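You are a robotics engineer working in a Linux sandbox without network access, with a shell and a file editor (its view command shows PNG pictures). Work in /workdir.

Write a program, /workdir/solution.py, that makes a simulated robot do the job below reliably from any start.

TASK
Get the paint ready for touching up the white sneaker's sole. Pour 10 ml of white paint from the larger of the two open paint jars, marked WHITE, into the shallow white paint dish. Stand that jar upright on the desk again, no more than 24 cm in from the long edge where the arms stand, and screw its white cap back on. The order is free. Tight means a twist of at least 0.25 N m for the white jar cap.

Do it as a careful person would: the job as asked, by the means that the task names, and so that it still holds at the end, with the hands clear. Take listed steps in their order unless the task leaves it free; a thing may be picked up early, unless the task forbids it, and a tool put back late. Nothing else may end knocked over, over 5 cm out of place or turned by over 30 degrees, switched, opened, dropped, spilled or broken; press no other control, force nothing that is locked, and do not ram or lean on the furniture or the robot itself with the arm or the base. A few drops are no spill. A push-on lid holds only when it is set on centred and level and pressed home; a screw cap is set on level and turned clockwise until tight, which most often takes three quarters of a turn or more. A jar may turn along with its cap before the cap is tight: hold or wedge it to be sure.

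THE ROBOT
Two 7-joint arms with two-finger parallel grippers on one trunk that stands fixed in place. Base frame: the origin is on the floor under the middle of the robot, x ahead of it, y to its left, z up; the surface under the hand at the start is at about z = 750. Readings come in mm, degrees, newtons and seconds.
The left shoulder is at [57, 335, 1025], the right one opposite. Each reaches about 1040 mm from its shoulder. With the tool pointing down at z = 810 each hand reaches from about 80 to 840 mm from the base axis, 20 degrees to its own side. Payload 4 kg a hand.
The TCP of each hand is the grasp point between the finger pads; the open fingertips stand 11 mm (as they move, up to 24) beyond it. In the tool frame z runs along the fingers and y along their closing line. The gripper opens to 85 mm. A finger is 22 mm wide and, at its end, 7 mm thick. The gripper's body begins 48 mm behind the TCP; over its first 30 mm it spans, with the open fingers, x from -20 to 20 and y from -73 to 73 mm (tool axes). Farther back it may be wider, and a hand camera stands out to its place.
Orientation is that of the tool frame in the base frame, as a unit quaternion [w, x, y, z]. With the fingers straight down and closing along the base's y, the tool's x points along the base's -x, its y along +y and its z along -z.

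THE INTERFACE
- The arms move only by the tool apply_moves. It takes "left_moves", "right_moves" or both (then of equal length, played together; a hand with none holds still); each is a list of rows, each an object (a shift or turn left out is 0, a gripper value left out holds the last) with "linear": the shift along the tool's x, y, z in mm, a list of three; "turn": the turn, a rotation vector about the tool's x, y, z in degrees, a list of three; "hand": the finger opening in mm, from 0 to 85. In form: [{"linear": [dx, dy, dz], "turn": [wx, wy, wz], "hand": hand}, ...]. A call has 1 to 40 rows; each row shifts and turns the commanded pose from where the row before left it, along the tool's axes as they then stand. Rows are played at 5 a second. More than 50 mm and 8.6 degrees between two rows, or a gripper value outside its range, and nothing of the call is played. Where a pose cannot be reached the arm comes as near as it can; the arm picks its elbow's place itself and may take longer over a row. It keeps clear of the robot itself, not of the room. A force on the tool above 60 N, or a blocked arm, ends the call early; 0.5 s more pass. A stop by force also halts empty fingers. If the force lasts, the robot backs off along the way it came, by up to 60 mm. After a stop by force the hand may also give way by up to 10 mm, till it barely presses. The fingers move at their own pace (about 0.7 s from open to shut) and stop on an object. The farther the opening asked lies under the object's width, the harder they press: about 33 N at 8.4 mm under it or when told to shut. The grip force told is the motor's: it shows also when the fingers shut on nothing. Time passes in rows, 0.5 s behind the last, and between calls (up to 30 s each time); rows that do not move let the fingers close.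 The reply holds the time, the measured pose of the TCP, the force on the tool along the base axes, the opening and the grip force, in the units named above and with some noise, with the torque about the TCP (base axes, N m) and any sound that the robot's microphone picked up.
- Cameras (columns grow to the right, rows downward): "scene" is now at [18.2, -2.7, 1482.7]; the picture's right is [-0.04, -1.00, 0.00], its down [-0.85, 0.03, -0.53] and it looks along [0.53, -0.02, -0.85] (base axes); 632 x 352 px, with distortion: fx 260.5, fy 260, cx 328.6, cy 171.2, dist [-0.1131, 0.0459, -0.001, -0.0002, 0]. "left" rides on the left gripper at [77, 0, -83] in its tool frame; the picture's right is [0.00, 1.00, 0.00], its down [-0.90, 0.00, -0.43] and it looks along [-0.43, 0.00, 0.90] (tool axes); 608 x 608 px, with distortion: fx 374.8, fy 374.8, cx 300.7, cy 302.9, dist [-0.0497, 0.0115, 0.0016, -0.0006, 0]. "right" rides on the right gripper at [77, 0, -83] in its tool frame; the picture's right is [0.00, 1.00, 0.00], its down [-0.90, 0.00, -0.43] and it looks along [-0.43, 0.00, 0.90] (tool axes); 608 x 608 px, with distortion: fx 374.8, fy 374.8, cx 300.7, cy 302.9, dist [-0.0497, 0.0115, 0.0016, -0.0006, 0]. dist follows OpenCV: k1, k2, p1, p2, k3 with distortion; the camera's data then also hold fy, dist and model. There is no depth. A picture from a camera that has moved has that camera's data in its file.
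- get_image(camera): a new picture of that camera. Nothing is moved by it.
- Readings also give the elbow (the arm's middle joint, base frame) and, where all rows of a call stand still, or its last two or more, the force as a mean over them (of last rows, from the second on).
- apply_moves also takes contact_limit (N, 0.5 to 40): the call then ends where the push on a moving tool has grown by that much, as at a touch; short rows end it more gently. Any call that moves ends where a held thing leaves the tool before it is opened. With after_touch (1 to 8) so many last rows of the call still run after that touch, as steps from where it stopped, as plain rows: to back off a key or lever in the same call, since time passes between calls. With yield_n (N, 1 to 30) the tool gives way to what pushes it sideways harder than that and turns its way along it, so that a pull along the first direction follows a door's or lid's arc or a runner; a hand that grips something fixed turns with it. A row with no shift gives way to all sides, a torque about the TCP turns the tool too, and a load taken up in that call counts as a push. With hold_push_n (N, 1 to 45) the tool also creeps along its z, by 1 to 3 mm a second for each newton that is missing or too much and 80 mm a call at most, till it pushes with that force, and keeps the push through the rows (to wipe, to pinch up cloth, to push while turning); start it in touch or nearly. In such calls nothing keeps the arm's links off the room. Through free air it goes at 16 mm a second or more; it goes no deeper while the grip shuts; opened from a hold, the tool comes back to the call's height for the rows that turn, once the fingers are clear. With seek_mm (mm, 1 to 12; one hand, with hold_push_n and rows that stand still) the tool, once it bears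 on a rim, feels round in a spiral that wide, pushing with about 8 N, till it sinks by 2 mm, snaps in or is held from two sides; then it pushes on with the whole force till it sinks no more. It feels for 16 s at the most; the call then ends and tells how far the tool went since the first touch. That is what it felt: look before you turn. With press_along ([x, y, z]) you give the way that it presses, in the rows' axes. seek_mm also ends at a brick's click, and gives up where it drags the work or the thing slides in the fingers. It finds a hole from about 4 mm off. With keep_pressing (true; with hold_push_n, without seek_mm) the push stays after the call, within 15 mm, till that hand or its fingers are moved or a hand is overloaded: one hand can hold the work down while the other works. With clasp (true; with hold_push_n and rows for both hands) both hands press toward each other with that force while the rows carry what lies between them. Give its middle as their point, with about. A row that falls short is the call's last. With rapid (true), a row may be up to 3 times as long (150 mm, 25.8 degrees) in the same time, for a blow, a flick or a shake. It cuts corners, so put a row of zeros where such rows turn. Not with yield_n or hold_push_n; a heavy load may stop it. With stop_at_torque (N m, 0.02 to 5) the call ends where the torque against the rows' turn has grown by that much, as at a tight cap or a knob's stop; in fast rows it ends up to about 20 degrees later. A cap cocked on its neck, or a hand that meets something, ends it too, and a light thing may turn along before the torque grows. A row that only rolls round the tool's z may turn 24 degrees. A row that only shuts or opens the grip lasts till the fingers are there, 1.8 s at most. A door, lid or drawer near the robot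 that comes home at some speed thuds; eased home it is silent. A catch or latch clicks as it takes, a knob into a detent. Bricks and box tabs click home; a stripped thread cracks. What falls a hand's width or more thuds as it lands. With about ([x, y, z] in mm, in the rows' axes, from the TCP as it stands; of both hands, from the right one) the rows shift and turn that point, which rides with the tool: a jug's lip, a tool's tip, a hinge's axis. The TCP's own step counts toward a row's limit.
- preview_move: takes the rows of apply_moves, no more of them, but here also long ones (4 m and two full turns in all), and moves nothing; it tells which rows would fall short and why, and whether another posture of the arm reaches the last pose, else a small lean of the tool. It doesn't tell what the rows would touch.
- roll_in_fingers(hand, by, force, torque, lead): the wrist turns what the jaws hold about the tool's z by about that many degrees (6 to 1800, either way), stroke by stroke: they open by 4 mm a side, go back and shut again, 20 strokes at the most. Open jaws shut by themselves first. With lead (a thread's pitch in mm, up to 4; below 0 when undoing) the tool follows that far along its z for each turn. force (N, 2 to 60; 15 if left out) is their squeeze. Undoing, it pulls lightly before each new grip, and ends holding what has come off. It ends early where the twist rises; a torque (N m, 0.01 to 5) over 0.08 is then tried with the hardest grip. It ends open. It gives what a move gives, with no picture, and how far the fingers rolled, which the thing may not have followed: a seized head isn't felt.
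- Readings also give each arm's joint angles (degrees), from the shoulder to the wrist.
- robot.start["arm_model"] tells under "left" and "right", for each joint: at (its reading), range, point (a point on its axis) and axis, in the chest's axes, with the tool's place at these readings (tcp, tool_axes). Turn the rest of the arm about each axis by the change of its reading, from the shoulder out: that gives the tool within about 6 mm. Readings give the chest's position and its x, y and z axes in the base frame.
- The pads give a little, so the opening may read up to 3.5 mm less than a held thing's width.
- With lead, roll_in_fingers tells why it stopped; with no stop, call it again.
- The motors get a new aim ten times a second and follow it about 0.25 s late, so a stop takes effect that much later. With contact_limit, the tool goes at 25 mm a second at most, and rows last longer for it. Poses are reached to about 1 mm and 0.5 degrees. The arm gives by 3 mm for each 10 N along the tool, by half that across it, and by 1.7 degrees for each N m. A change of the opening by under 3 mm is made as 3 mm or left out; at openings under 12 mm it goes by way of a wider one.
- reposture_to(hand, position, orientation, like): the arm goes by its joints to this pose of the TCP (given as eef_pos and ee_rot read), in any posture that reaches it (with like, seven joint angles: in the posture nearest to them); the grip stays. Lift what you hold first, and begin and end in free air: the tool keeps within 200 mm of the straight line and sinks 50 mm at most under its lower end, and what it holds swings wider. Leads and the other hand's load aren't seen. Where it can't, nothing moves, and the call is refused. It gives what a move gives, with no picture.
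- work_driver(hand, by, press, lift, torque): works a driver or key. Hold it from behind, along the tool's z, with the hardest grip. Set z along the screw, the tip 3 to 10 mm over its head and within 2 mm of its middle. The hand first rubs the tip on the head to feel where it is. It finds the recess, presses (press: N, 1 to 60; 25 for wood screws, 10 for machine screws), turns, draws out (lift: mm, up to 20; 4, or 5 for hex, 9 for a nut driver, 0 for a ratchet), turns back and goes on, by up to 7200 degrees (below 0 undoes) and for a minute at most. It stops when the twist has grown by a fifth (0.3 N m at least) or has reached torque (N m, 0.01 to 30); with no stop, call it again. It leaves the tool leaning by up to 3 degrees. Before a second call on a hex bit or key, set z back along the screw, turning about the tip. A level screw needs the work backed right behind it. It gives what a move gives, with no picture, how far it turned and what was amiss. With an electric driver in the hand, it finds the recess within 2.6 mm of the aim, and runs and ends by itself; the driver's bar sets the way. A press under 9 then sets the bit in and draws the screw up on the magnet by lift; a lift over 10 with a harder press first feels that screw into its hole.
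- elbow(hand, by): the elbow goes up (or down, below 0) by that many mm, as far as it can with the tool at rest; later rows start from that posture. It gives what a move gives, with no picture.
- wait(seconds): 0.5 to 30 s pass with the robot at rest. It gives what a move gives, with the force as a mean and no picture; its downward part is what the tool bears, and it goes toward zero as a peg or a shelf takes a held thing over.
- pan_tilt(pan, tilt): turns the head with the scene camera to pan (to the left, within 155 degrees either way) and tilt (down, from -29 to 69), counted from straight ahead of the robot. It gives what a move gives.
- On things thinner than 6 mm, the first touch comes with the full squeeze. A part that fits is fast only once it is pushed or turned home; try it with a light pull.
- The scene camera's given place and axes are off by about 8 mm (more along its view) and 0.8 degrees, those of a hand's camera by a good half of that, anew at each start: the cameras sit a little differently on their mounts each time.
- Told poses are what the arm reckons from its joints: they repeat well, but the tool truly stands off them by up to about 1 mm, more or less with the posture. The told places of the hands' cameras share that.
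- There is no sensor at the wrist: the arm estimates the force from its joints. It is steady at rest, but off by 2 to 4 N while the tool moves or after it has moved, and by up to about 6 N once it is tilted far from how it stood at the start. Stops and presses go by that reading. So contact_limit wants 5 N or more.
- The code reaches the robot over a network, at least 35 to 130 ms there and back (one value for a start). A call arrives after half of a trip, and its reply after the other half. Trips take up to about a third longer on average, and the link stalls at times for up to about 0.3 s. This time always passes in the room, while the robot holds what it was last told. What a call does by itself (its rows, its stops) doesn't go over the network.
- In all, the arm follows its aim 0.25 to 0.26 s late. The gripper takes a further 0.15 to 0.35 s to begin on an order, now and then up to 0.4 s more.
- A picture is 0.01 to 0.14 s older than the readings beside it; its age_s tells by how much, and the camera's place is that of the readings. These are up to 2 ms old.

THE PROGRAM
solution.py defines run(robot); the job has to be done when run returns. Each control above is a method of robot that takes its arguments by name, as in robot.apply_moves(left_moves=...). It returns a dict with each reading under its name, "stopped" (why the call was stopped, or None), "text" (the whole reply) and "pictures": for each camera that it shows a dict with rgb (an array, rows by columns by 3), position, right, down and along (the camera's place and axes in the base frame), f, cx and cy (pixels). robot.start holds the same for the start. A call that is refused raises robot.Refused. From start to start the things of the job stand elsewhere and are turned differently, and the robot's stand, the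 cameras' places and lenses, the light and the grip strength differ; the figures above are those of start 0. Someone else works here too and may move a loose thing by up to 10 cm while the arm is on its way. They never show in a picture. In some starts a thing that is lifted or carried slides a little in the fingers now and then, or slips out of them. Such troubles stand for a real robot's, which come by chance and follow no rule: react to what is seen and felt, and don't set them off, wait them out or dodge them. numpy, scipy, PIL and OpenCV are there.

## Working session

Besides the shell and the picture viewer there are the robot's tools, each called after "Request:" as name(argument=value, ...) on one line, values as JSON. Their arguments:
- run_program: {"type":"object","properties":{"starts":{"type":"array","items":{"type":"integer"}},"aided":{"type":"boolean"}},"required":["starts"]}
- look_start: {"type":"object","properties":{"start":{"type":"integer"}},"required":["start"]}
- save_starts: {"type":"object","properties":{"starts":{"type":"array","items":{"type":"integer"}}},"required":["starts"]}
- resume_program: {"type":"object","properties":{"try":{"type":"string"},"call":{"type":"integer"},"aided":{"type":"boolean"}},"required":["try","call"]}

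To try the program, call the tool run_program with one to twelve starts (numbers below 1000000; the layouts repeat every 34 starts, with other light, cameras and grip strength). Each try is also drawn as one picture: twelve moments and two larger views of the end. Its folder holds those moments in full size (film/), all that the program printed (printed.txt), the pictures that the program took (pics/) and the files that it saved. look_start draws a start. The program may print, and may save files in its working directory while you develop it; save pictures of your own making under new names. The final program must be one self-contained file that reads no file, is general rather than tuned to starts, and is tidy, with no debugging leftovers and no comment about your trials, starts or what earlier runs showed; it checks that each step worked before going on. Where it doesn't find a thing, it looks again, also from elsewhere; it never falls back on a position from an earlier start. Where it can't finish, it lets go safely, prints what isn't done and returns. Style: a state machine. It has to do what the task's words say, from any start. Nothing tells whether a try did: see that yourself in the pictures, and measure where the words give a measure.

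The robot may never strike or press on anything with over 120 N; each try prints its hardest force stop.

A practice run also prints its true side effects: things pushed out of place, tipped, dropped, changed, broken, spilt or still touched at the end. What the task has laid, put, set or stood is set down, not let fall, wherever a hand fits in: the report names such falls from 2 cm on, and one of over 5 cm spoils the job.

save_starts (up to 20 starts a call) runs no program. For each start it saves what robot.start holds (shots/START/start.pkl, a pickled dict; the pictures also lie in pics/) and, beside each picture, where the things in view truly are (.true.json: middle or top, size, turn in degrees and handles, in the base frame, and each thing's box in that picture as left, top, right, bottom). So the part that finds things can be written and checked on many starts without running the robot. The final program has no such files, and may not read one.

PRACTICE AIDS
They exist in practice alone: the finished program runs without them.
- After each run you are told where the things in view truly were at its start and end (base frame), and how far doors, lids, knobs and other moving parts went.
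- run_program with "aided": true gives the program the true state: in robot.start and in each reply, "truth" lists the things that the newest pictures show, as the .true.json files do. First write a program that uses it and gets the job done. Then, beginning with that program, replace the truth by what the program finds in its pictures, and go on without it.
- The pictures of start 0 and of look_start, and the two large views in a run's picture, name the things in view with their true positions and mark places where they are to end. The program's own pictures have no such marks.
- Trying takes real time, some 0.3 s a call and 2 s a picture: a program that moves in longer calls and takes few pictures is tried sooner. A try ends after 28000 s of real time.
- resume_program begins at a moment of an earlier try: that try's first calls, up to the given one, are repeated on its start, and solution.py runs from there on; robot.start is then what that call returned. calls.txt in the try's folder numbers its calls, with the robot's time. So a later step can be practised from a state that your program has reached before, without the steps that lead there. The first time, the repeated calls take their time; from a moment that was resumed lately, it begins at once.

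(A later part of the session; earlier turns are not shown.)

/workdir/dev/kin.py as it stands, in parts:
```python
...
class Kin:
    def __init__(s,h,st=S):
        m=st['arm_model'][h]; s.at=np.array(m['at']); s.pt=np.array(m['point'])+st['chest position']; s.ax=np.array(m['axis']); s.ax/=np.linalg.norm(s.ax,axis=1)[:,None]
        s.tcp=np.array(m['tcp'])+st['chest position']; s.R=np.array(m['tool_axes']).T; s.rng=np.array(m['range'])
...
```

```bash
cd /workdir; R=runs/006_start0; head -19 $R/printed.txt; grep -E "^(go|TH|\[)" $R/printed.txt | awk '/^go/{ if (match($0,/\] [0-9.]+ t/)) {e=substr($0,RSTART+2,RLENGTH-4)+0; if (e>1 || $0 !~ /None/) print}} /^TH/{print; getline; print}' | cut -c1-190 | head -70
cat > dev/vis.py <<'E'
import pickle,glob,cv2,numpy as np
def load(f): return pickle.load(open(f,'rb'))
def grid(ims,cols,out):
    H=max(i.shape[0] for i in ims); W=max(i.shape[1] for i in ims)
    ims=[cv2.copyMakeBorder(i if i.ndim==3 else cv2.cvtColor(i,cv2.COLOR_GRAY2BGR),0,H-i.shape[0],0,W-i.shape[1],cv2.BORDER_CONSTANT) for i in ims]
    while len(ims)%cols: ims.append(np.zeros_like(ims[0]))
    cv2.imwrite(out,np.vstack([np.hstack(ims[i:i+cols]) for i in range(0,len(ims),cols)]))
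def crop(rgb,cx,cy,rx,ry=None,S=2,label=None):
    ry=ry or rx
    im=cv2.getRectSubPix(np.ascontiguousarray(rgb[:,:,::-1]),(int(2*rx),int(2*ry)),(float(cx),float(cy))); im=cv2.resize(im,None,fx=S,fy=S,interpolation=cv2.INTER_CUBIC)
    if label: cv2.putText(im,str(label),(3,16),0,0.55,(0,255,255),2)
    return im
def project(p,X):
    X=np.asarray(X,float)-p['position']; z=X@p['along']; x=X@p['right']/z; y=X@p['down']/z
    k1,k2,p1,p2,k3=p['dist']; r2=x*x+y*y; g=1+r2*(k1+r2*(k2+r2*k3))
    return np.stack([p['f']*(x*g+2*p1*x*y+p2*(r2+2*x*x))+p['cx'],p['fy']*(y*g+p1*(r2+2*y*y)+2*p2*x*y)+p['cy']],-1)
E
cd dev; python3 -c "
from vis import *
fs=sorted(glob.glob('../runs/006_start0/p*scale*.pkl'))
grid([crop(load(f)['pic']['rgb'],300,520,90,50,1,f.split('_')[-1]) for f in fs],7,'../v/m.png')"
```

```text
[469.8, 273.5, 1067.7] [0.0, 0.0, 1.0, 0.0]
[469.8, 273.5, 1067.7] [0.0, 0.0, 1.0, 0.0]
[469.8, 273.5, 1067.7] [0.0, 0.0, 1.0, 0.0]
0.3 [469.8, 273.5, 1067.7] [0.0, 0.001, 1.0, 0.0]
0.3 [469.8, 273.5, 1067.7] [0.0, 0.001, 1.0, 0.0]
0.3 [469.6, 274.5, 1067.5] [0.0, 0.0, 1.0, 0.0]
0.3 [469.6, 274.5, 1067.5] [0.0, 0.0, 1.0, 0.0]
1 [469.8, 275.6, 1067.4] [0.0, 0.0, 1.0, 0.0]
1 [469.7, 276.7, 1067.4] [0.0, 0.0, 1.0, 0.0]
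-1 [469.5, 275.5, 1067.6] [0.0, 0.001, 1.0, 0.0]
-1 [469.6, 274.5, 1067.7] [0.0, 0.001, 1.0, 0.0]
-0.3 [469.6, 274.5, 1067.6] [0.0, 0.001, 1.0, 0.0]
-0.3 [469.6, 274.6, 1067.7] [0.0, 0.0, 1.0, 0.0]
-0.3 [469.7, 273.5, 1067.8] [0.0, 0.001, 1.0, 0.0]
-0.3 [469.7, 273.6, 1067.7] [0.0, 0.001, 1.0, 0.0]
20 [469.7, 292.8, 1067.8] [0.0, 0.001, 1.0, -0.001]
-20 [469.3, 273.8, 1067.5] [0.0, 0.0, 1.0, 0.001]
20 [469.3, 293.3, 1067.9] [0.001, 0.001, 1.0, -0.001]
-20 [469.2, 273.7, 1067.7] [0.0, 0.0, 1.0, 0.001]
go left [366.3  34.9 832.4] err [-2.2  7.3  8.6] 1.68 t 32.3 None J [-47.9, 100.7, -64.6, 141.1, 3.1, -21.7, 108.5] F [-5.9, 22.4, 17.5] []
go right [ 380 -300  880] err [ 7.6 13.3  7.3] 2.09 t 35.5 None J [-81.8, 51.3, -72.3, 137.3, 9.8, 14.7, 75.0] F [1.8, -1.0, -1.5] []
go right [ 381.1 -101.8  818.3] err [  3.5 -96.9  39.9] 8.43 t 61.2 None J [-56.5, 47.6, -63.0, 145.2, -3.7, -8.9, 74.0] F [2.4, -3.3, 0.4] []
TH 25 [-0.086, 0.851, 0.495, 0.15]
[('white paint jar', [381.0, -102.0, 816.0], 25), ('white paint dish', [396.0, -76.0, 764.0], 0)]
go right [382.3 -99.7 824.8] err [-0.3 -1.3 -3.6] 6.59 t 75.6 None J [-22.4, 48.4, -54.9, 144.9, -20.8, -28.8, 69.8] F [1.8, -0.7, -1.6] []
go right [ 380 -300  880] err [  4.1 180.9 -53.6] 6.06 t 78.2 None J [-36.5, 74.1, -85.2, 144.9, -59.6, -51.3, 115.9] F [3.1, -0.5, 0.4] []
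go right [ 400 -700  860] err [-13.3 570.9 -32.6] 59.87 t 79.0 None J [-38.9, 73.4, -84.9, 145.0, -60.2, -49.6, 117.3] F [1.0, 0.2, -0.9] []
go right [ 380.6 -102.6  819.7] err [   3.3 -102.3   40.1] 12.37 t 104.4 None J [-41.8, 32.6, -36.5, 145.0, -104.7, 22.3, 175.8] F [2.4, -1.2, -1.5] []
TH 30 [-0.066, 0.858, 0.496, 0.113]
[('white paint jar', [381.0, -104.0, 817.0], 30), ('white paint dish', [396.0, -76.0, 764.0], 0)]
go right [382.3 -99.7 824.8] err [ 0.3 -1.5 -2.6] 7.84 t 119.7 None J [16.0, 31.7, 0.4, 144.9, -131.6, 35.0, 174.7] F [1.1, -1.4, -2.8] []
go right [ 380 -300  880] err [  4.3 190.2 -53.6] 7.64 t 120.5 None J [11.7, 31.1, -2.0, 144.8, -128.9, 33.9, 174.8] F [0.1, -0.8, -2.6] []
go right [ 400 -700  860] err [-13.7 580.5 -33.5] 59.87 t 121.2 None J [9.0, 31.0, -3.2, 145.2, -128.9, 33.7, 175.8] F [1.9, -0.7, -1.5] []
TH 35 [-0.042, 0.863, 0.498, 0.073]
[('white paint jar', [379.0, -105.0, 818.0], 35), ('white paint dish', [396.0, -76.0, 764.0], 0)]
go right [382.3 -99.7 824.8] err [ 1.9 -0.6 -0.2] 7.25 t 165.0 None J [16.3, 31.7, 1.0, 145.0, -131.3, 35.9, 175.3] F [-0.5, -1.1, 0.8] []
go right [ 380 -300  880] err [  5.9 191.2 -52.9] 7.29 t 165.8 None J [11.5, 31.1, -2.3, 144.8, -129.5, 34.1, 175.4] F [0.4, 0.2, 0.1] []
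go right [ 400 -700  860] err [-12.6 581.6 -31.4] 59.94 t 166.7 None J [9.9, 30.7, -1.9, 145.1, -128.0, 34.4, 174.8] F [1.8, -2.0, 0.2] []
TH 40 [-0.022, 0.865, 0.5, 0.038]
[('white paint jar', [379.0, -106.0, 818.0], 40), ('white paint dish', [396.0, -76.0, 764.0], 0)]
go right [382.3 -99.7 824.8] err [ 2.1 -1.5 -0.4] 7.32 t 209.5 None J [15.3, 31.6, 0.0, 144.9, -131.4, 35.4, 175.3] F [1.7, -1.3, -2.9] []
go right [ 380 -300  880] err [  4.9 190.1 -52.5] 7.32 t 210.3 None J [11.6, 31.0, -2.1, 145.1, -129.7, 34.3, 175.6] F [0.8, -0.3, -3.2] []
go right [ 400 -700  860] err [-12.2 580.9 -31.6] 60.16 t 211.1 None J [8.3, 30.7, -3.5, 144.6, -127.0, 33.2, 174.3] F [0.7, -0.1, -2.2] []
TH 45 [-0.002, 0.866, 0.501, 0.0]
[('white paint jar', [379.0, -106.0, 818.0], 45), ('white paint dish', [396.0, -76.0, 764.0], 0)]
go right [382.3 -99.7 824.8] err [ 0.1 -0.5 -0.7] 7.9 t 255.2 None J [16.1, 31.3, -0.1, 144.9, -132.1, 34.5, 175.1] F [2.4, -1.5, -2.1] []
go right [ 380 -300  880] err [  3.5 190.6 -52.7] 7.94 t 255.9 None J [12.3, 30.6, -2.2, 144.9, -130.0, 33.3, 175.1] F [2.1, 0.1, -2.3] []
go right [ 400 -700  860] err [-13.7 581.4 -31.5] 60.05 t 256.7 None J [8.8, 30.4, -4.1, 144.9, -129.2, 32.4, 175.7] F [2.5, 0.4, -1.2] []
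TH 50 [0.021, 0.865, 0.499, -0.04]
[('white paint jar', [378.0, -106.0, 817.0], 50), ('white paint dish', [396.0, -76.0, 764.0], 0)]
go right [382.3 -99.7 824.8] err [ 1.6  0.7 -0.4] 4.91 t 301.2 None J [-32.5, 76.0, -84.8, 145.0, -55.9, -54.3, 112.0] F [2.4, -1.1, -1.0] []
go right [ 380 -300  880] err [  6.1 182.1 -49.6] 4.85 t 302.0 None J [-37.6, 73.9, -84.8, 145.0, -58.3, -49.6, 115.8] F [0.0, 0.5, -2.0] []
go right [ 400 -700  860] err [-11.4 572.5 -28.7] 59.96 t 302.8 None J [-40.1, 73.8, -85.2, 144.7, -60.1, -48.1, 118.4] F [0.7, -0.5, -2.5] []
TH 55 [0.041, 0.863, 0.499, -0.071]
[('white paint jar', [380.0, -104.0, 817.0], 54), ('white paint dish', [396.0, -76.0, 764.0], 0)]
go right [382.3 -99.7 824.8] err [ 2.  -0.1 -0.3] 4.57 t 348.8 None J [-32.8, 76.3, -84.9, 145.1, -55.7, -54.3, 112.0] F [-0.8, 0.0, -0.7] []
go right [ 380 -300  880] err [  5.7 181.6 -49.3] 4.65 t 349.6 None J [-37.7, 74.2, -85.0, 145.2, -58.0, -49.9, 115.8] F [0.9, -0.2, -0.3] []
go right [ 400 -700  860] err [-11.2 572.4 -28.6] 59.96 t 350.4 None J [-40.0, 73.3, -84.7, 144.7, -59.5, -47.7, 117.6] F [1.6, -1.6, 0.8] []
TH 60 [0.065, 0.859, 0.496, -0.114]
[('white paint jar', [381.0, -104.0, 817.0], 60), ('white paint dish', [396.0, -76.0, 764.0], 0)]
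go right [382.3 -99.7 824.8] err [ 0.8 -0.2 -0.1] 5.12 t 393.7 None J [-32.1, 75.6, -84.9, 145.2, -56.0, -54.8, 111.2] F [-0.2, -1.0, 0.0] []
go right [ 380 -300  880] err [  5.6 181.7 -49.1] 5.16 t 394.4 None J [-37.6, 73.5, -84.9, 144.8, -58.9, -49.3, 116.1] F [0.7, -0.8, -0.8] []
go right [ 400 -700  860] err [-11.6 571.9 -28.8] 59.62 t 395.2 None J [-39.5, 73.1, -84.7, 145.1, -58.9, -48.5, 116.5] F [1.4, 0.8, -1.9] []
TH 65 [0.087, 0.853, 0.493, -0.148]
[('white paint jar', [379.0, -103.0, 816.0], 65), ('white paint dish', [396.0, -76.0, 764.0], 0)]
go right [382.3 -99.7 824.8] err [ 2.3 -0.3 -0. ] 4.73 t 440.3 None J [-33.0, 76.3, -85.0, 144.9, -56.0, -54.2, 112.2] F [-0.2, -1.1, -0.7] []
go right [ 380 -300  880] err [  5.5 190.9 -52.9] 4.73 t 441.1 None J [-35.2, 75.4, -85.0, 145.0, -57.1, -52.2, 113.9] F [0.1, -1.2, -1.4] []
go right [ 400 -700  860] err [-11.6 582.  -31.3] 59.9 t 441.9 None J [-37.5, 74.5, -84.8, 144.6, -58.5, -50.0, 115.6] F [-0.4, -1.5, -0.8] []
TH 70 [0.109, 0.845, 0.489, -0.184]
[('white paint jar', [379.0, -103.0, 815.0], 70), ('white paint dish', [396.0, -76.0, 764.0], 0)]
go right [382.3 -99.7 824.8] err [2.9 1.  0.2] 4.7 t 485.5 None J [-32.4, 76.3, -85.0, 144.9, -55.8, -54.7, 111.9] F [0.6, -1.6, -2.3] []
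go right [ 380 -300  880] err [  5.8 191.3 -51.6] 4.67 t 486.3 None J [-34.9, 75.2, -85.1, 145.1, -56.9, -52.5, 113.7] F [0.0, -2.4, -2.6] []
go right [ 400 -700  860] err [-11.1 582.8 -30.8] 59.86 t 487.1 None J [-37.2, 74.4, -84.9, 144.7, -58.2, -50.4, 115.4] F [1.9, -3.0, -1.4] []
TH 80 [0.147, 0.827, 0.476, -0.261]
[('white paint jar', [381.0, -103.0, 813.0], 80), ('white paint dish', [396.0, -76.0, 764.0], 0)]
go right [382.3 -99.7 824.8] err [ 0.4  0.8 -0.7] 5.3 t 534.4 None J [-31.7, 75.2, -84.5, 145.2, -55.7, -54.6, 110.5] F [2.3, -1.7, 0.7] []
go right [ 380 -300  880] err [  4.  191.2 -52.4] 5.3 t 535.2 None J [-34.3, 74.7, -85.2, 145.2, -57.4, -53.0, 113.0] F [1.1, -0.6, -0.1] []
go right [ 400 -700  860] err [-13.7 582.  -31.6] 59.6 t 536.0 None J [-36.6, 73.9, -85.0, 145.0, -58.7, -51.1, 114.5] F [3.2, -0.9, -1.4] []
TH 100 [0.227, 0.768, 0.445, -0.4]
[('white paint jar', [386.0, -94.0, 814.0], 100), ('white paint dish', [396.0, -76.0, 764.0], 0)]
go right [382.3 -99.7 824.8] err [ 1.2  0.2 -1.1] 5.23 t 585.4 None J [-27.8, 56.1, -64.8, 145.0, -34.2, -34.2, 86.2] F [2.7, -2.4, 0.6] []
go right [ 380 -300  880] err [  5.  181.9 -50.7] 4.91 t 587.4 None J [-37.5, 74.4, -85.0, 145.1, -58.4, -50.1, 116.1] F [2.2, -1.8, -1.1] []
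go right [ 400 -700  860] err [-11.8 572.5 -29.5] 60.25 t 588.3 None J [-39.9, 73.5, -84.7, 144.6, -59.9, -47.8, 118.2] F [2.5, -0.7, -2.9] []
```

View /workdir/v/m.png

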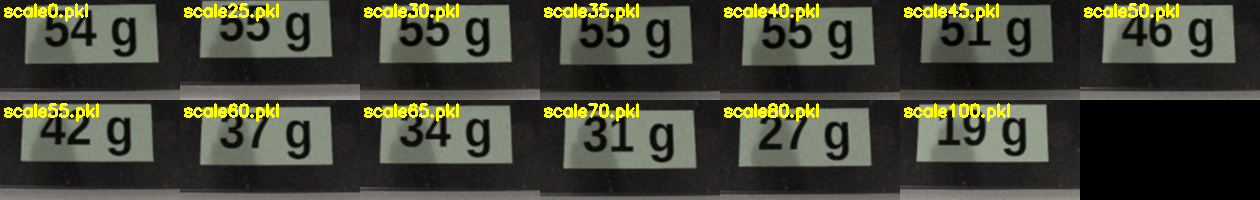

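```bash
cd /workdir/dev; python3 -c "
from vis import *
ims=[]
for t in ['30a','40a','40b','45a','45b','50a','50b','55a']:
    f=glob.glob(f'../runs/006_start0/p*right_pour{t}.pkl')[0]; ims.append(crop(load(f)['pic']['rgb'],296,360,115,150,2,t))
for t in ['30a','40a','40b','45a','45b','50a','50b','55a']:
    f=glob.glob(f'../runs/006_start0/p*left_pour{t}.pkl')[0]; p=load(f)['pic']; c=project(p,[390,-85,795]); ims.append(crop(p['rgb'],c[0],c[1],92,100,2.5,t))
grid(ims[:4]+ims[8:12],4,'../v/m.png');grid(ims[4:8]+ims[12:],4,'../v/m2.png')"
```

```text
(no output)
```

View /workdir/v/m.png

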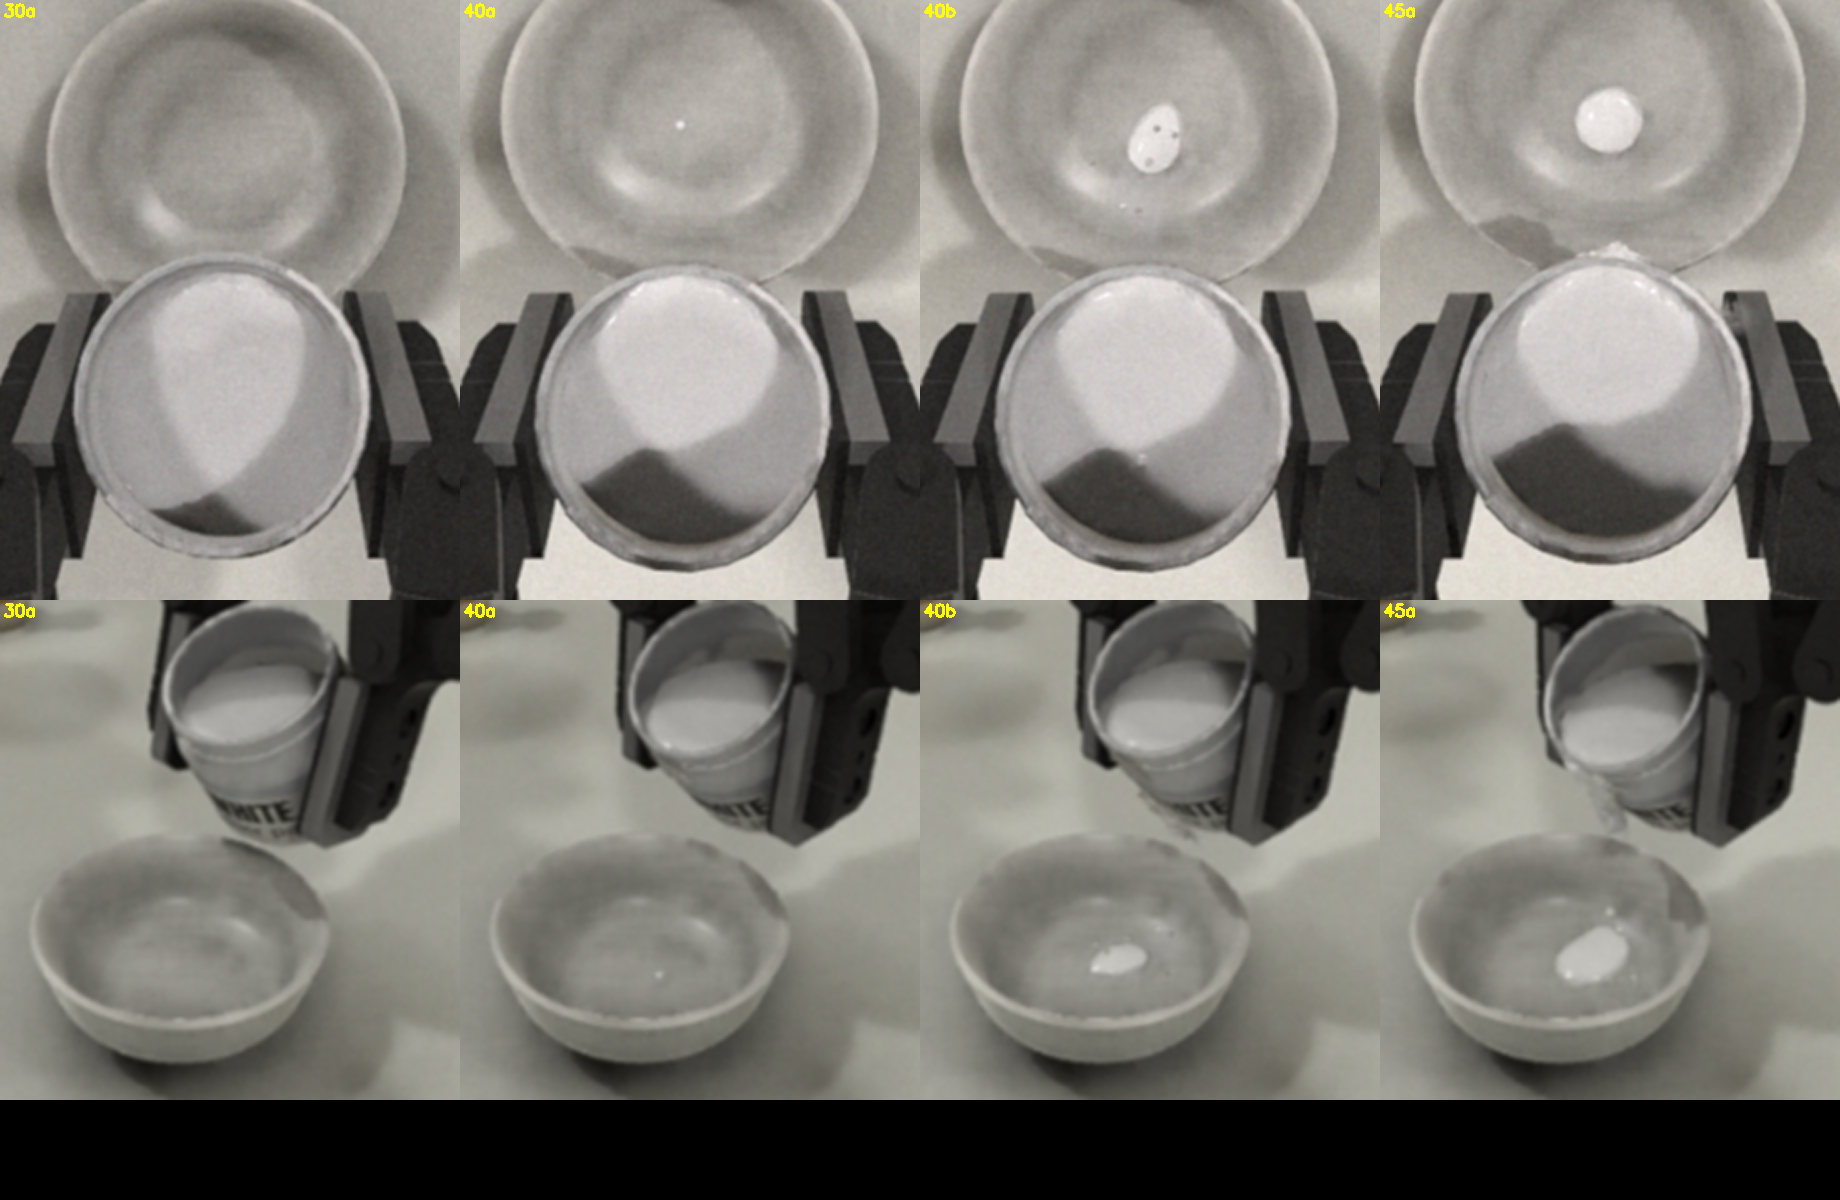

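View /workdir/v/m2.png

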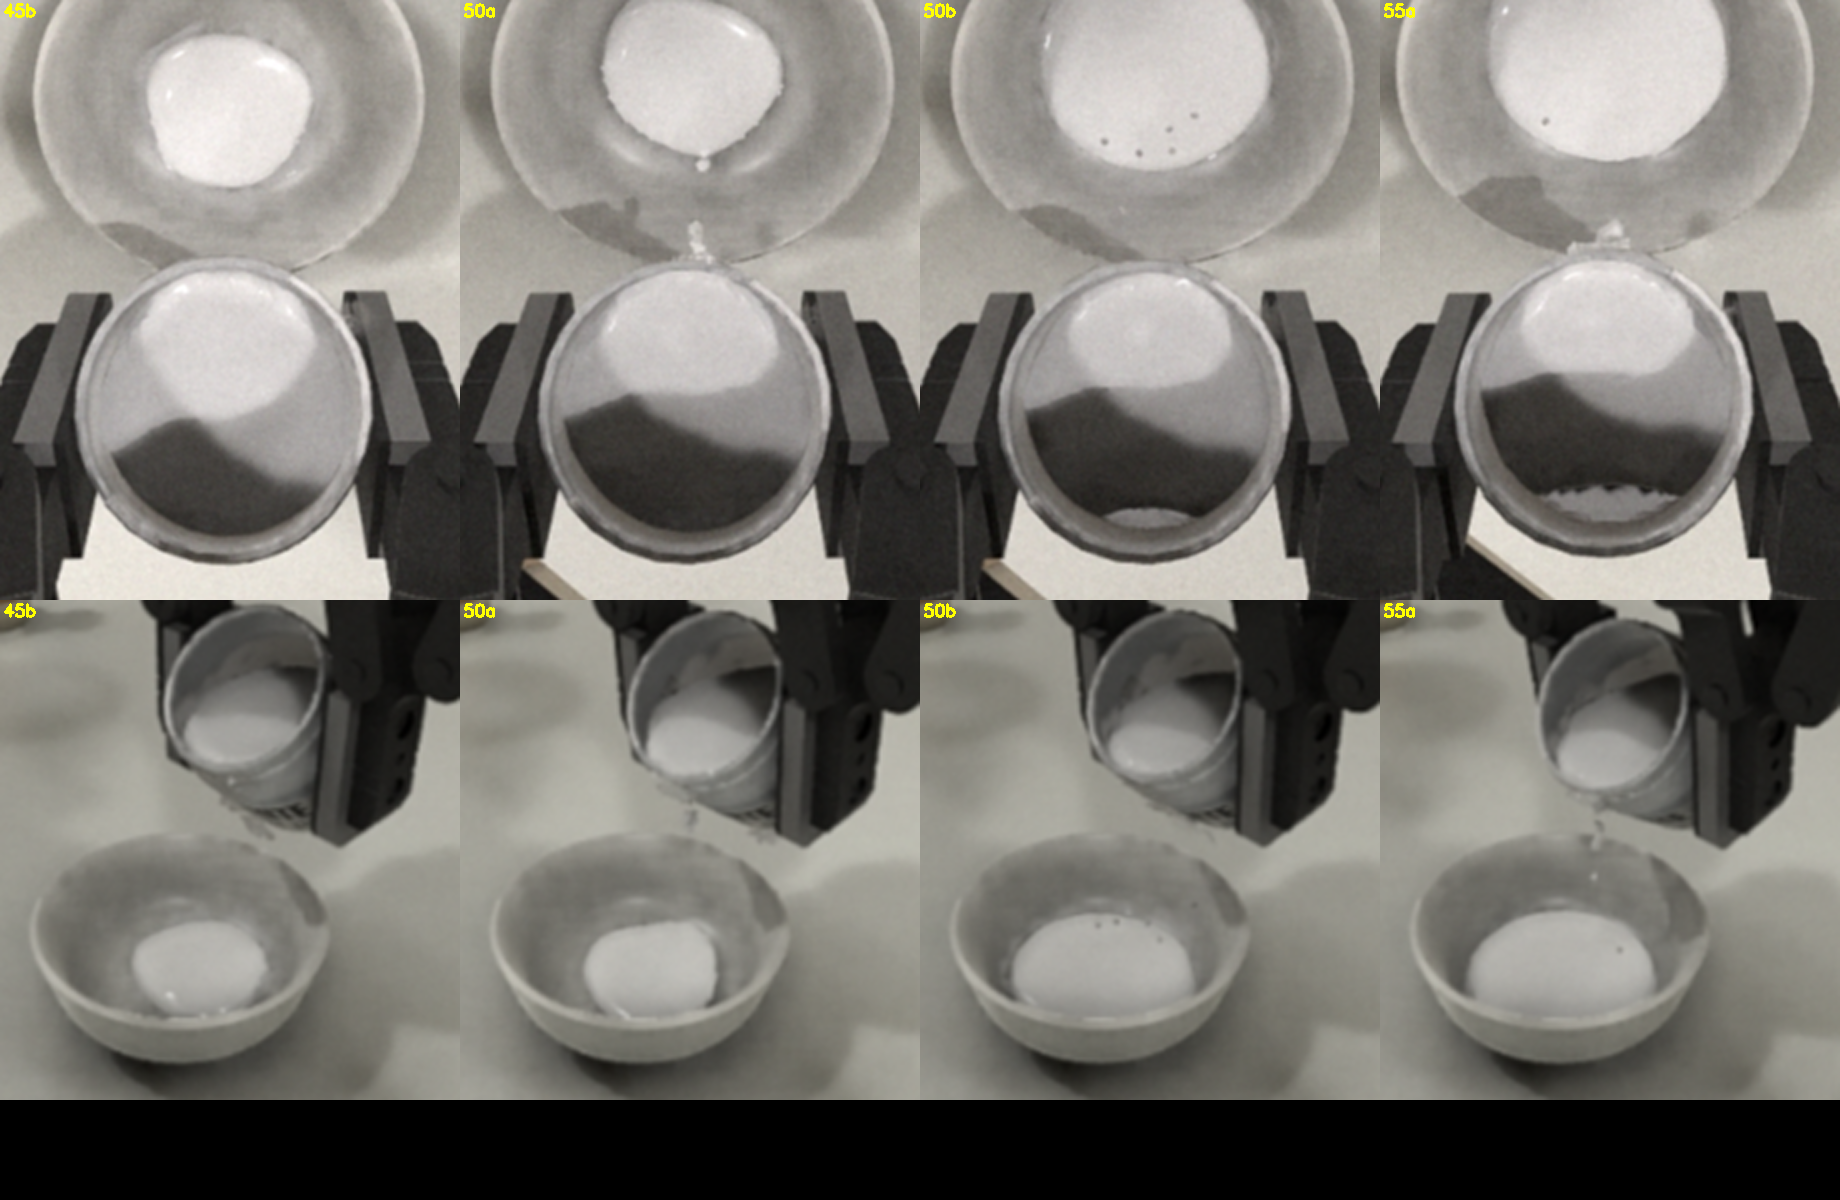

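```bash
cd /workdir/dev; python3 -c "
from vis import *
ims=[]
for t in [0,40,45,50,55,60,65,70]:
    f=glob.glob(f'../runs/006_start0/p*right_lvl{t}.pkl')[0]; d=load(f); p=d['pic']; J=[x for x in d['truth'] if x['name']=='white paint jar'][0]['centre']; c=project(p,np.array(J)+[0,0,10]); ims.append(crop(p['rgb'],c[0],c[1],66,75,3.5,t)); print(J,p['position'])
grid(ims,4,'../v/m.png')
ims=[]
for t in ['55b','60a','60b','65b','70b','80a','80b','100b']:
    f=glob.glob(f'../runs/006_start0/p*left_pour{t}.pkl')[0]; p=load(f)['pic']; c=project(p,[390,-85,795]); ims.append(crop(p['rgb'],c[0],c[1],92,100,2.5,t))
grid(ims,4,'../v/m2.png')"
```

```text
[639.0, -701.0, 789.0] [ 547.3 -702.2  918.7]
[640.0, -701.0, 789.0] [ 548.6 -701.8  918.4]
[639.0, -701.0, 789.0] [ 546.8 -701.7  917.3]
[640.0, -701.0, 789.0] [ 548.1 -701.2  918.4]
[641.0, -701.0, 789.0] [ 549.1 -701.4  918.9]
[641.0, -701.0, 789.0] [ 548.9 -702.4  918.8]
[641.0, -701.0, 789.0] [ 549.  -702.   918.5]
[640.0, -703.0, 789.0] [ 547.  -703.6  917.8]
```

View /workdir/v/m.png

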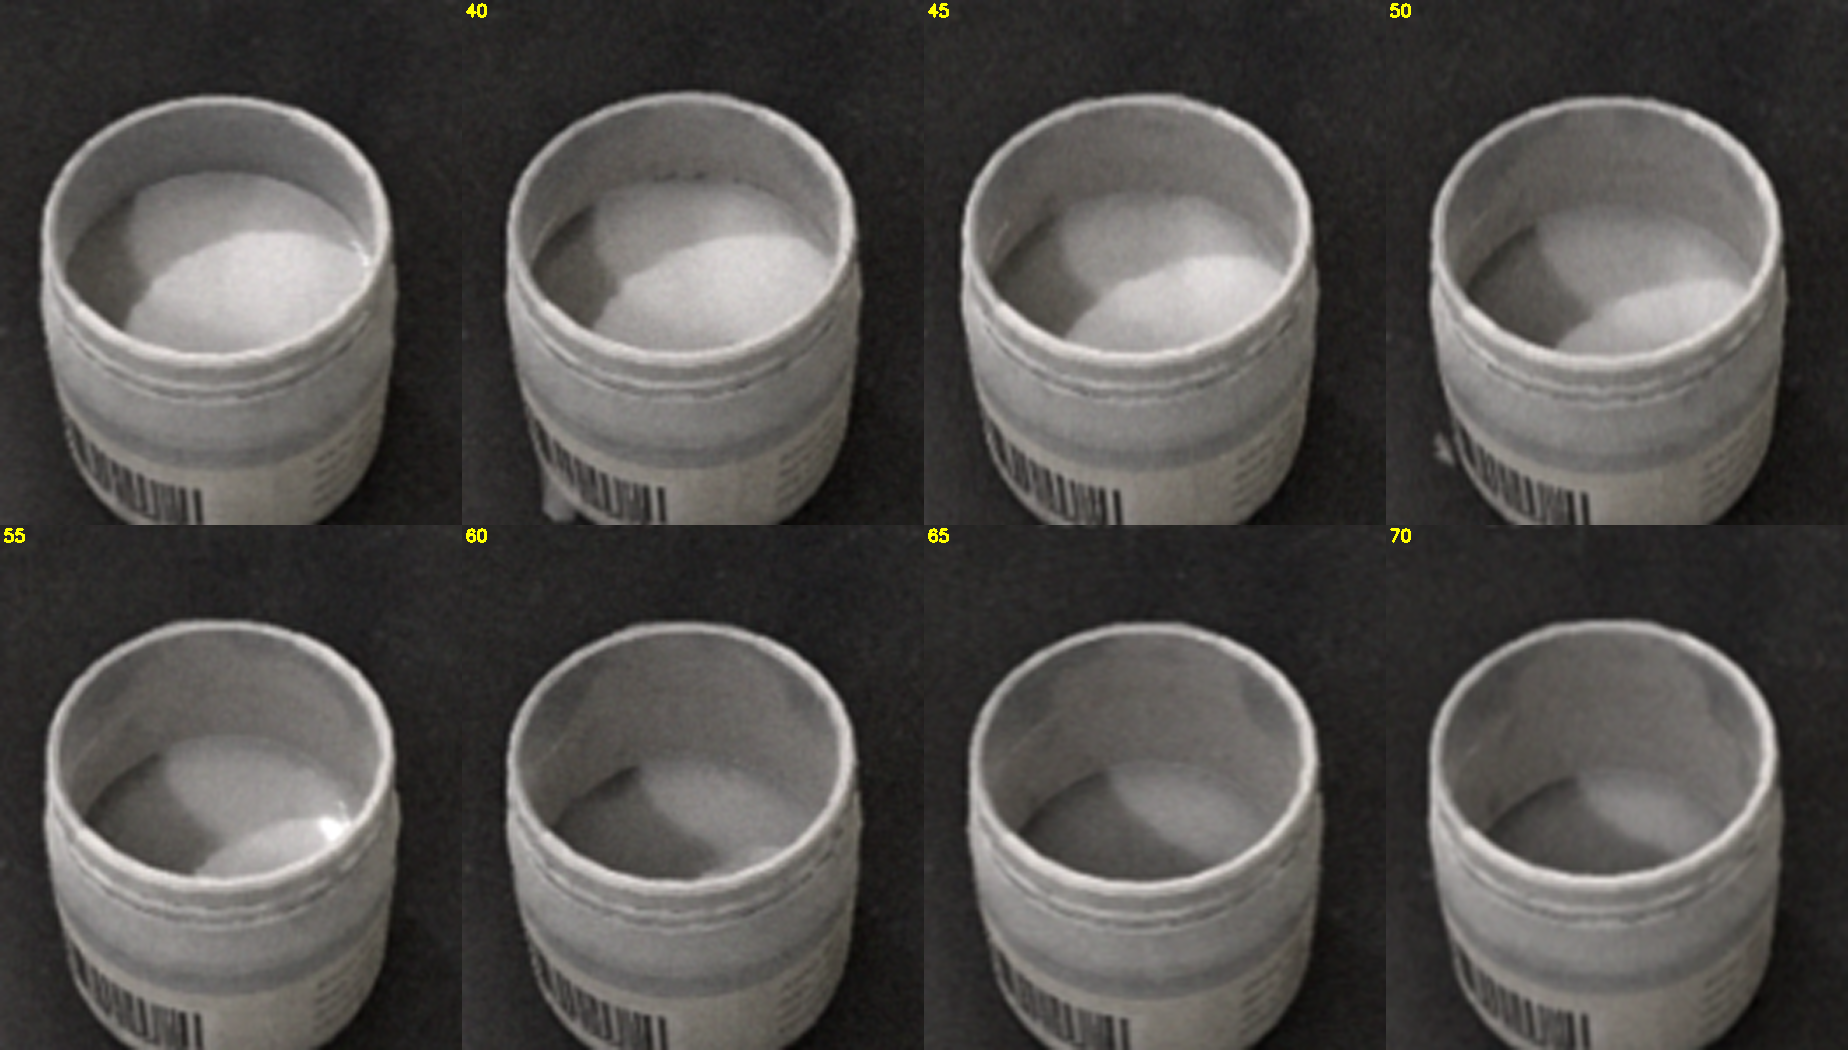

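View /workdir/v/m2.png

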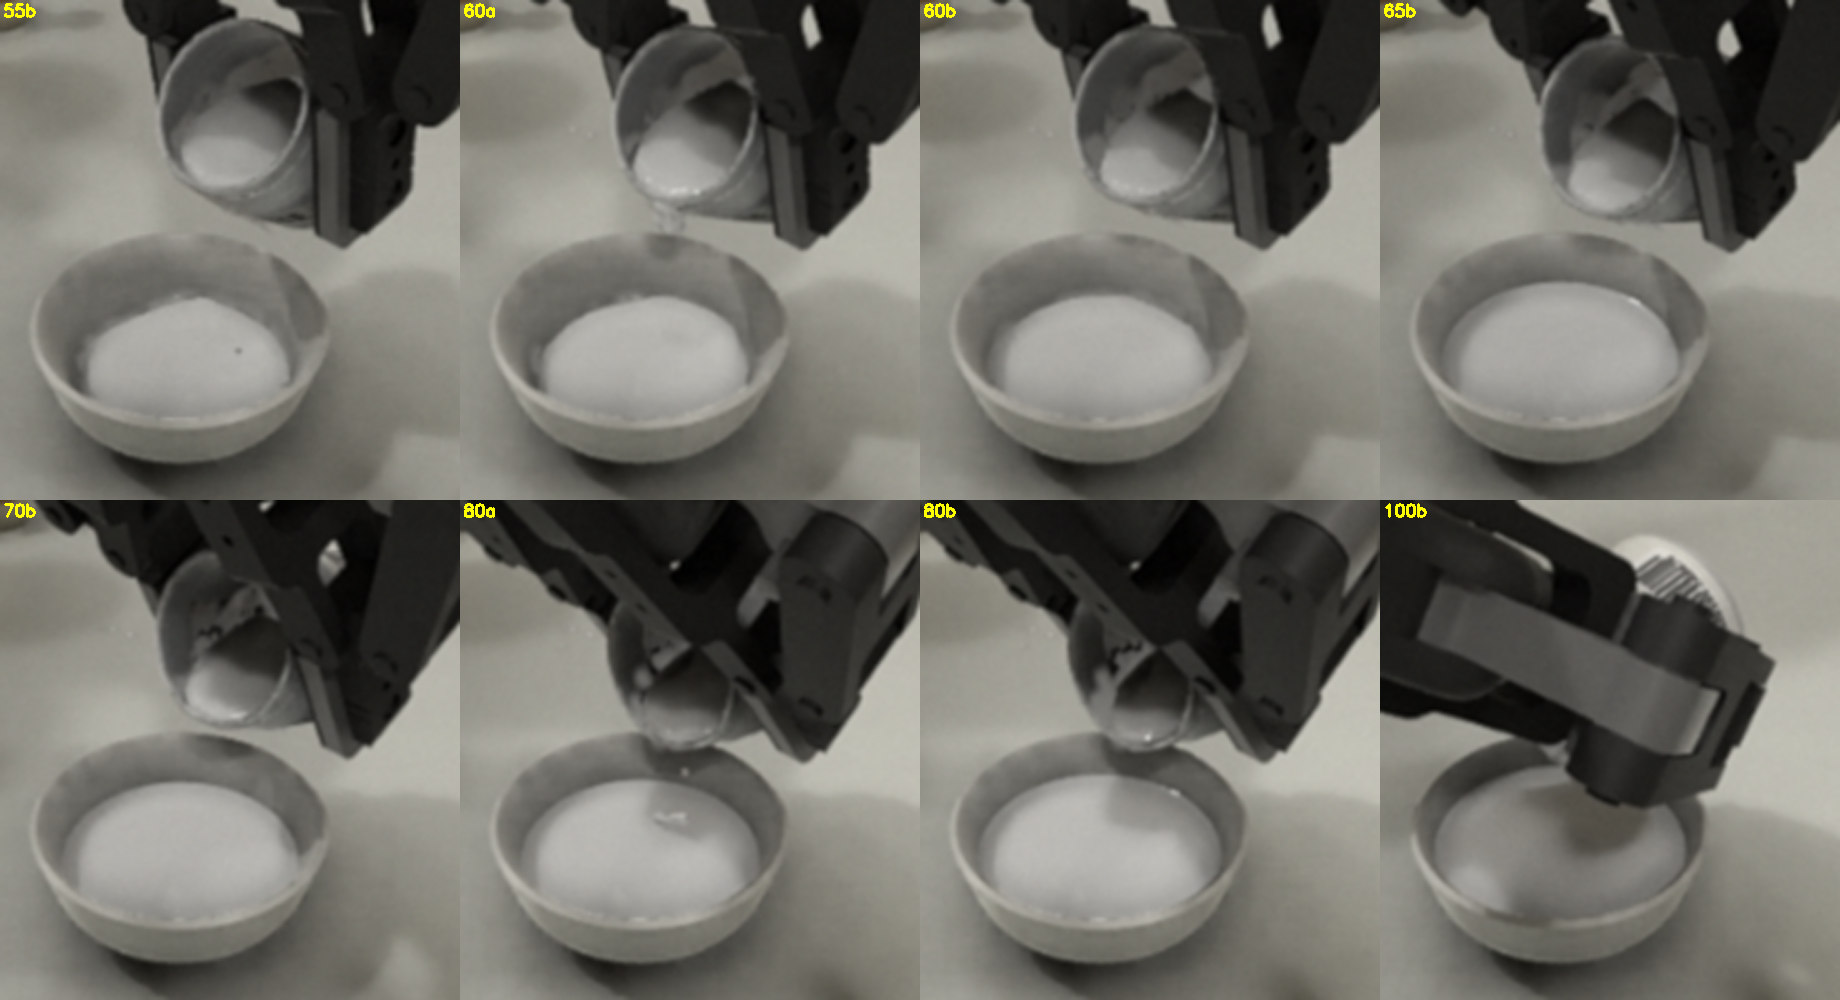

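```bash
cd /workdir/dev; cat > a1.py <<'E'
from vis import *
from scipy.ndimage import map_coordinates, gaussian_filter
from scipy.optimize import minimize
def samp(g,uv): return map_coordinates(g,[uv[...,1],uv[...,0]],order=1,mode='nearest')
ims=[]
for t,m in zip([0,25,35,40,45,50,55,60,65,70,80],[54,55,55,55,51,46,42,37,34,31,27]):
    f=glob.glob(f'../runs/006_start0/p*right_lvl{t}.pkl')[0]; d=load(f); p=d['pic']; J=np.array([x for x in d['truth'] if x['name']=='white paint jar'][0]['centre'])
    g=gaussian_filter(p['rgb'].mean(2),0.6); a=np.linspace(0,2*np.pi,120,endpoint=False)
    def ring(x,r,z=810): return project(p,np.stack([x[0]+r*np.cos(a),x[1]+r*np.sin(a),z+0*a],-1))
    def cost(x): return -(samp(g,ring(x,x[2]))*2-samp(g,ring(x,x[2]-1.2))-samp(g,ring(x,x[2]+1.2))).mean()
    best=min(([J[0]+i,J[1]+j,r] for i in np.arange(-4,4.1,.5) for j in np.arange(-4,4.1,.5) for r in (18.5,19,19.5)),key=cost)
    x=minimize(cost,best,method='Nelder-Mead').x
    A,Z=np.meshgrid(np.radians(np.linspace(-80,80,80)),np.arange(0,40,0.1))
    r=np.where(Z<10,18.5,19.5)
    W=samp(g,project(p,np.stack([x[0]+r*np.cos(A),x[1]+r*np.sin(A),810-Z],-1)))
    pr=gaussian_filter(W[:,35:60].mean(1),3); dd=np.gradient(pr); k=50+np.argmax(dd[50:int(140+(55-m)*8.5)])
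    print(t,m,np.round(x,2),J,'depth',k*0.1)
    W=np.clip((W-50)*2,0,255).astype(np.uint8); W=cv2.resize(W,None,fx=2,fy=2); W=cv2.cvtColor(W,8); W[2*k,:20]=(0,0,255); ims.append(W)
grid(ims,11,'../v/m.png')
E
python3 a1.py
```

```text
0 54 [ 636.43 -699.4    17.89] [ 639. -701.  789.] depth 14.700000000000001
25 55 [ 637.67 -699.9    17.94] [ 640. -701.  789.] depth 8.0
35 55 [ 637.96 -699.41   17.87] [ 641. -701.  789.] depth 13.9
40 55 [ 637.7  -699.74   17.88] [ 640. -701.  789.] depth 5.5
45 51 [ 636.42 -699.06   17.89] [ 639. -701.  789.] depth 17.3
50 46 [ 637.11 -699.79   17.96] [ 640. -701.  789.] depth 20.400000000000002
55 42 [ 638.45 -699.74   17.92] [ 641. -701.  789.] depth 22.1
60 37 [ 638.11 -699.74   17.88] [ 641. -701.  789.] depth 29.200000000000003
65 34 [ 637.97 -699.75   17.86] [ 641. -701.  789.] depth 31.1
70 31 [ 637.5  -701.49   17.89] [ 640. -703.  789.] depth 33.300000000000004
80 27 [ 637.91 -701.37   17.96] [ 640. -703.  789.] depth 36.7
```

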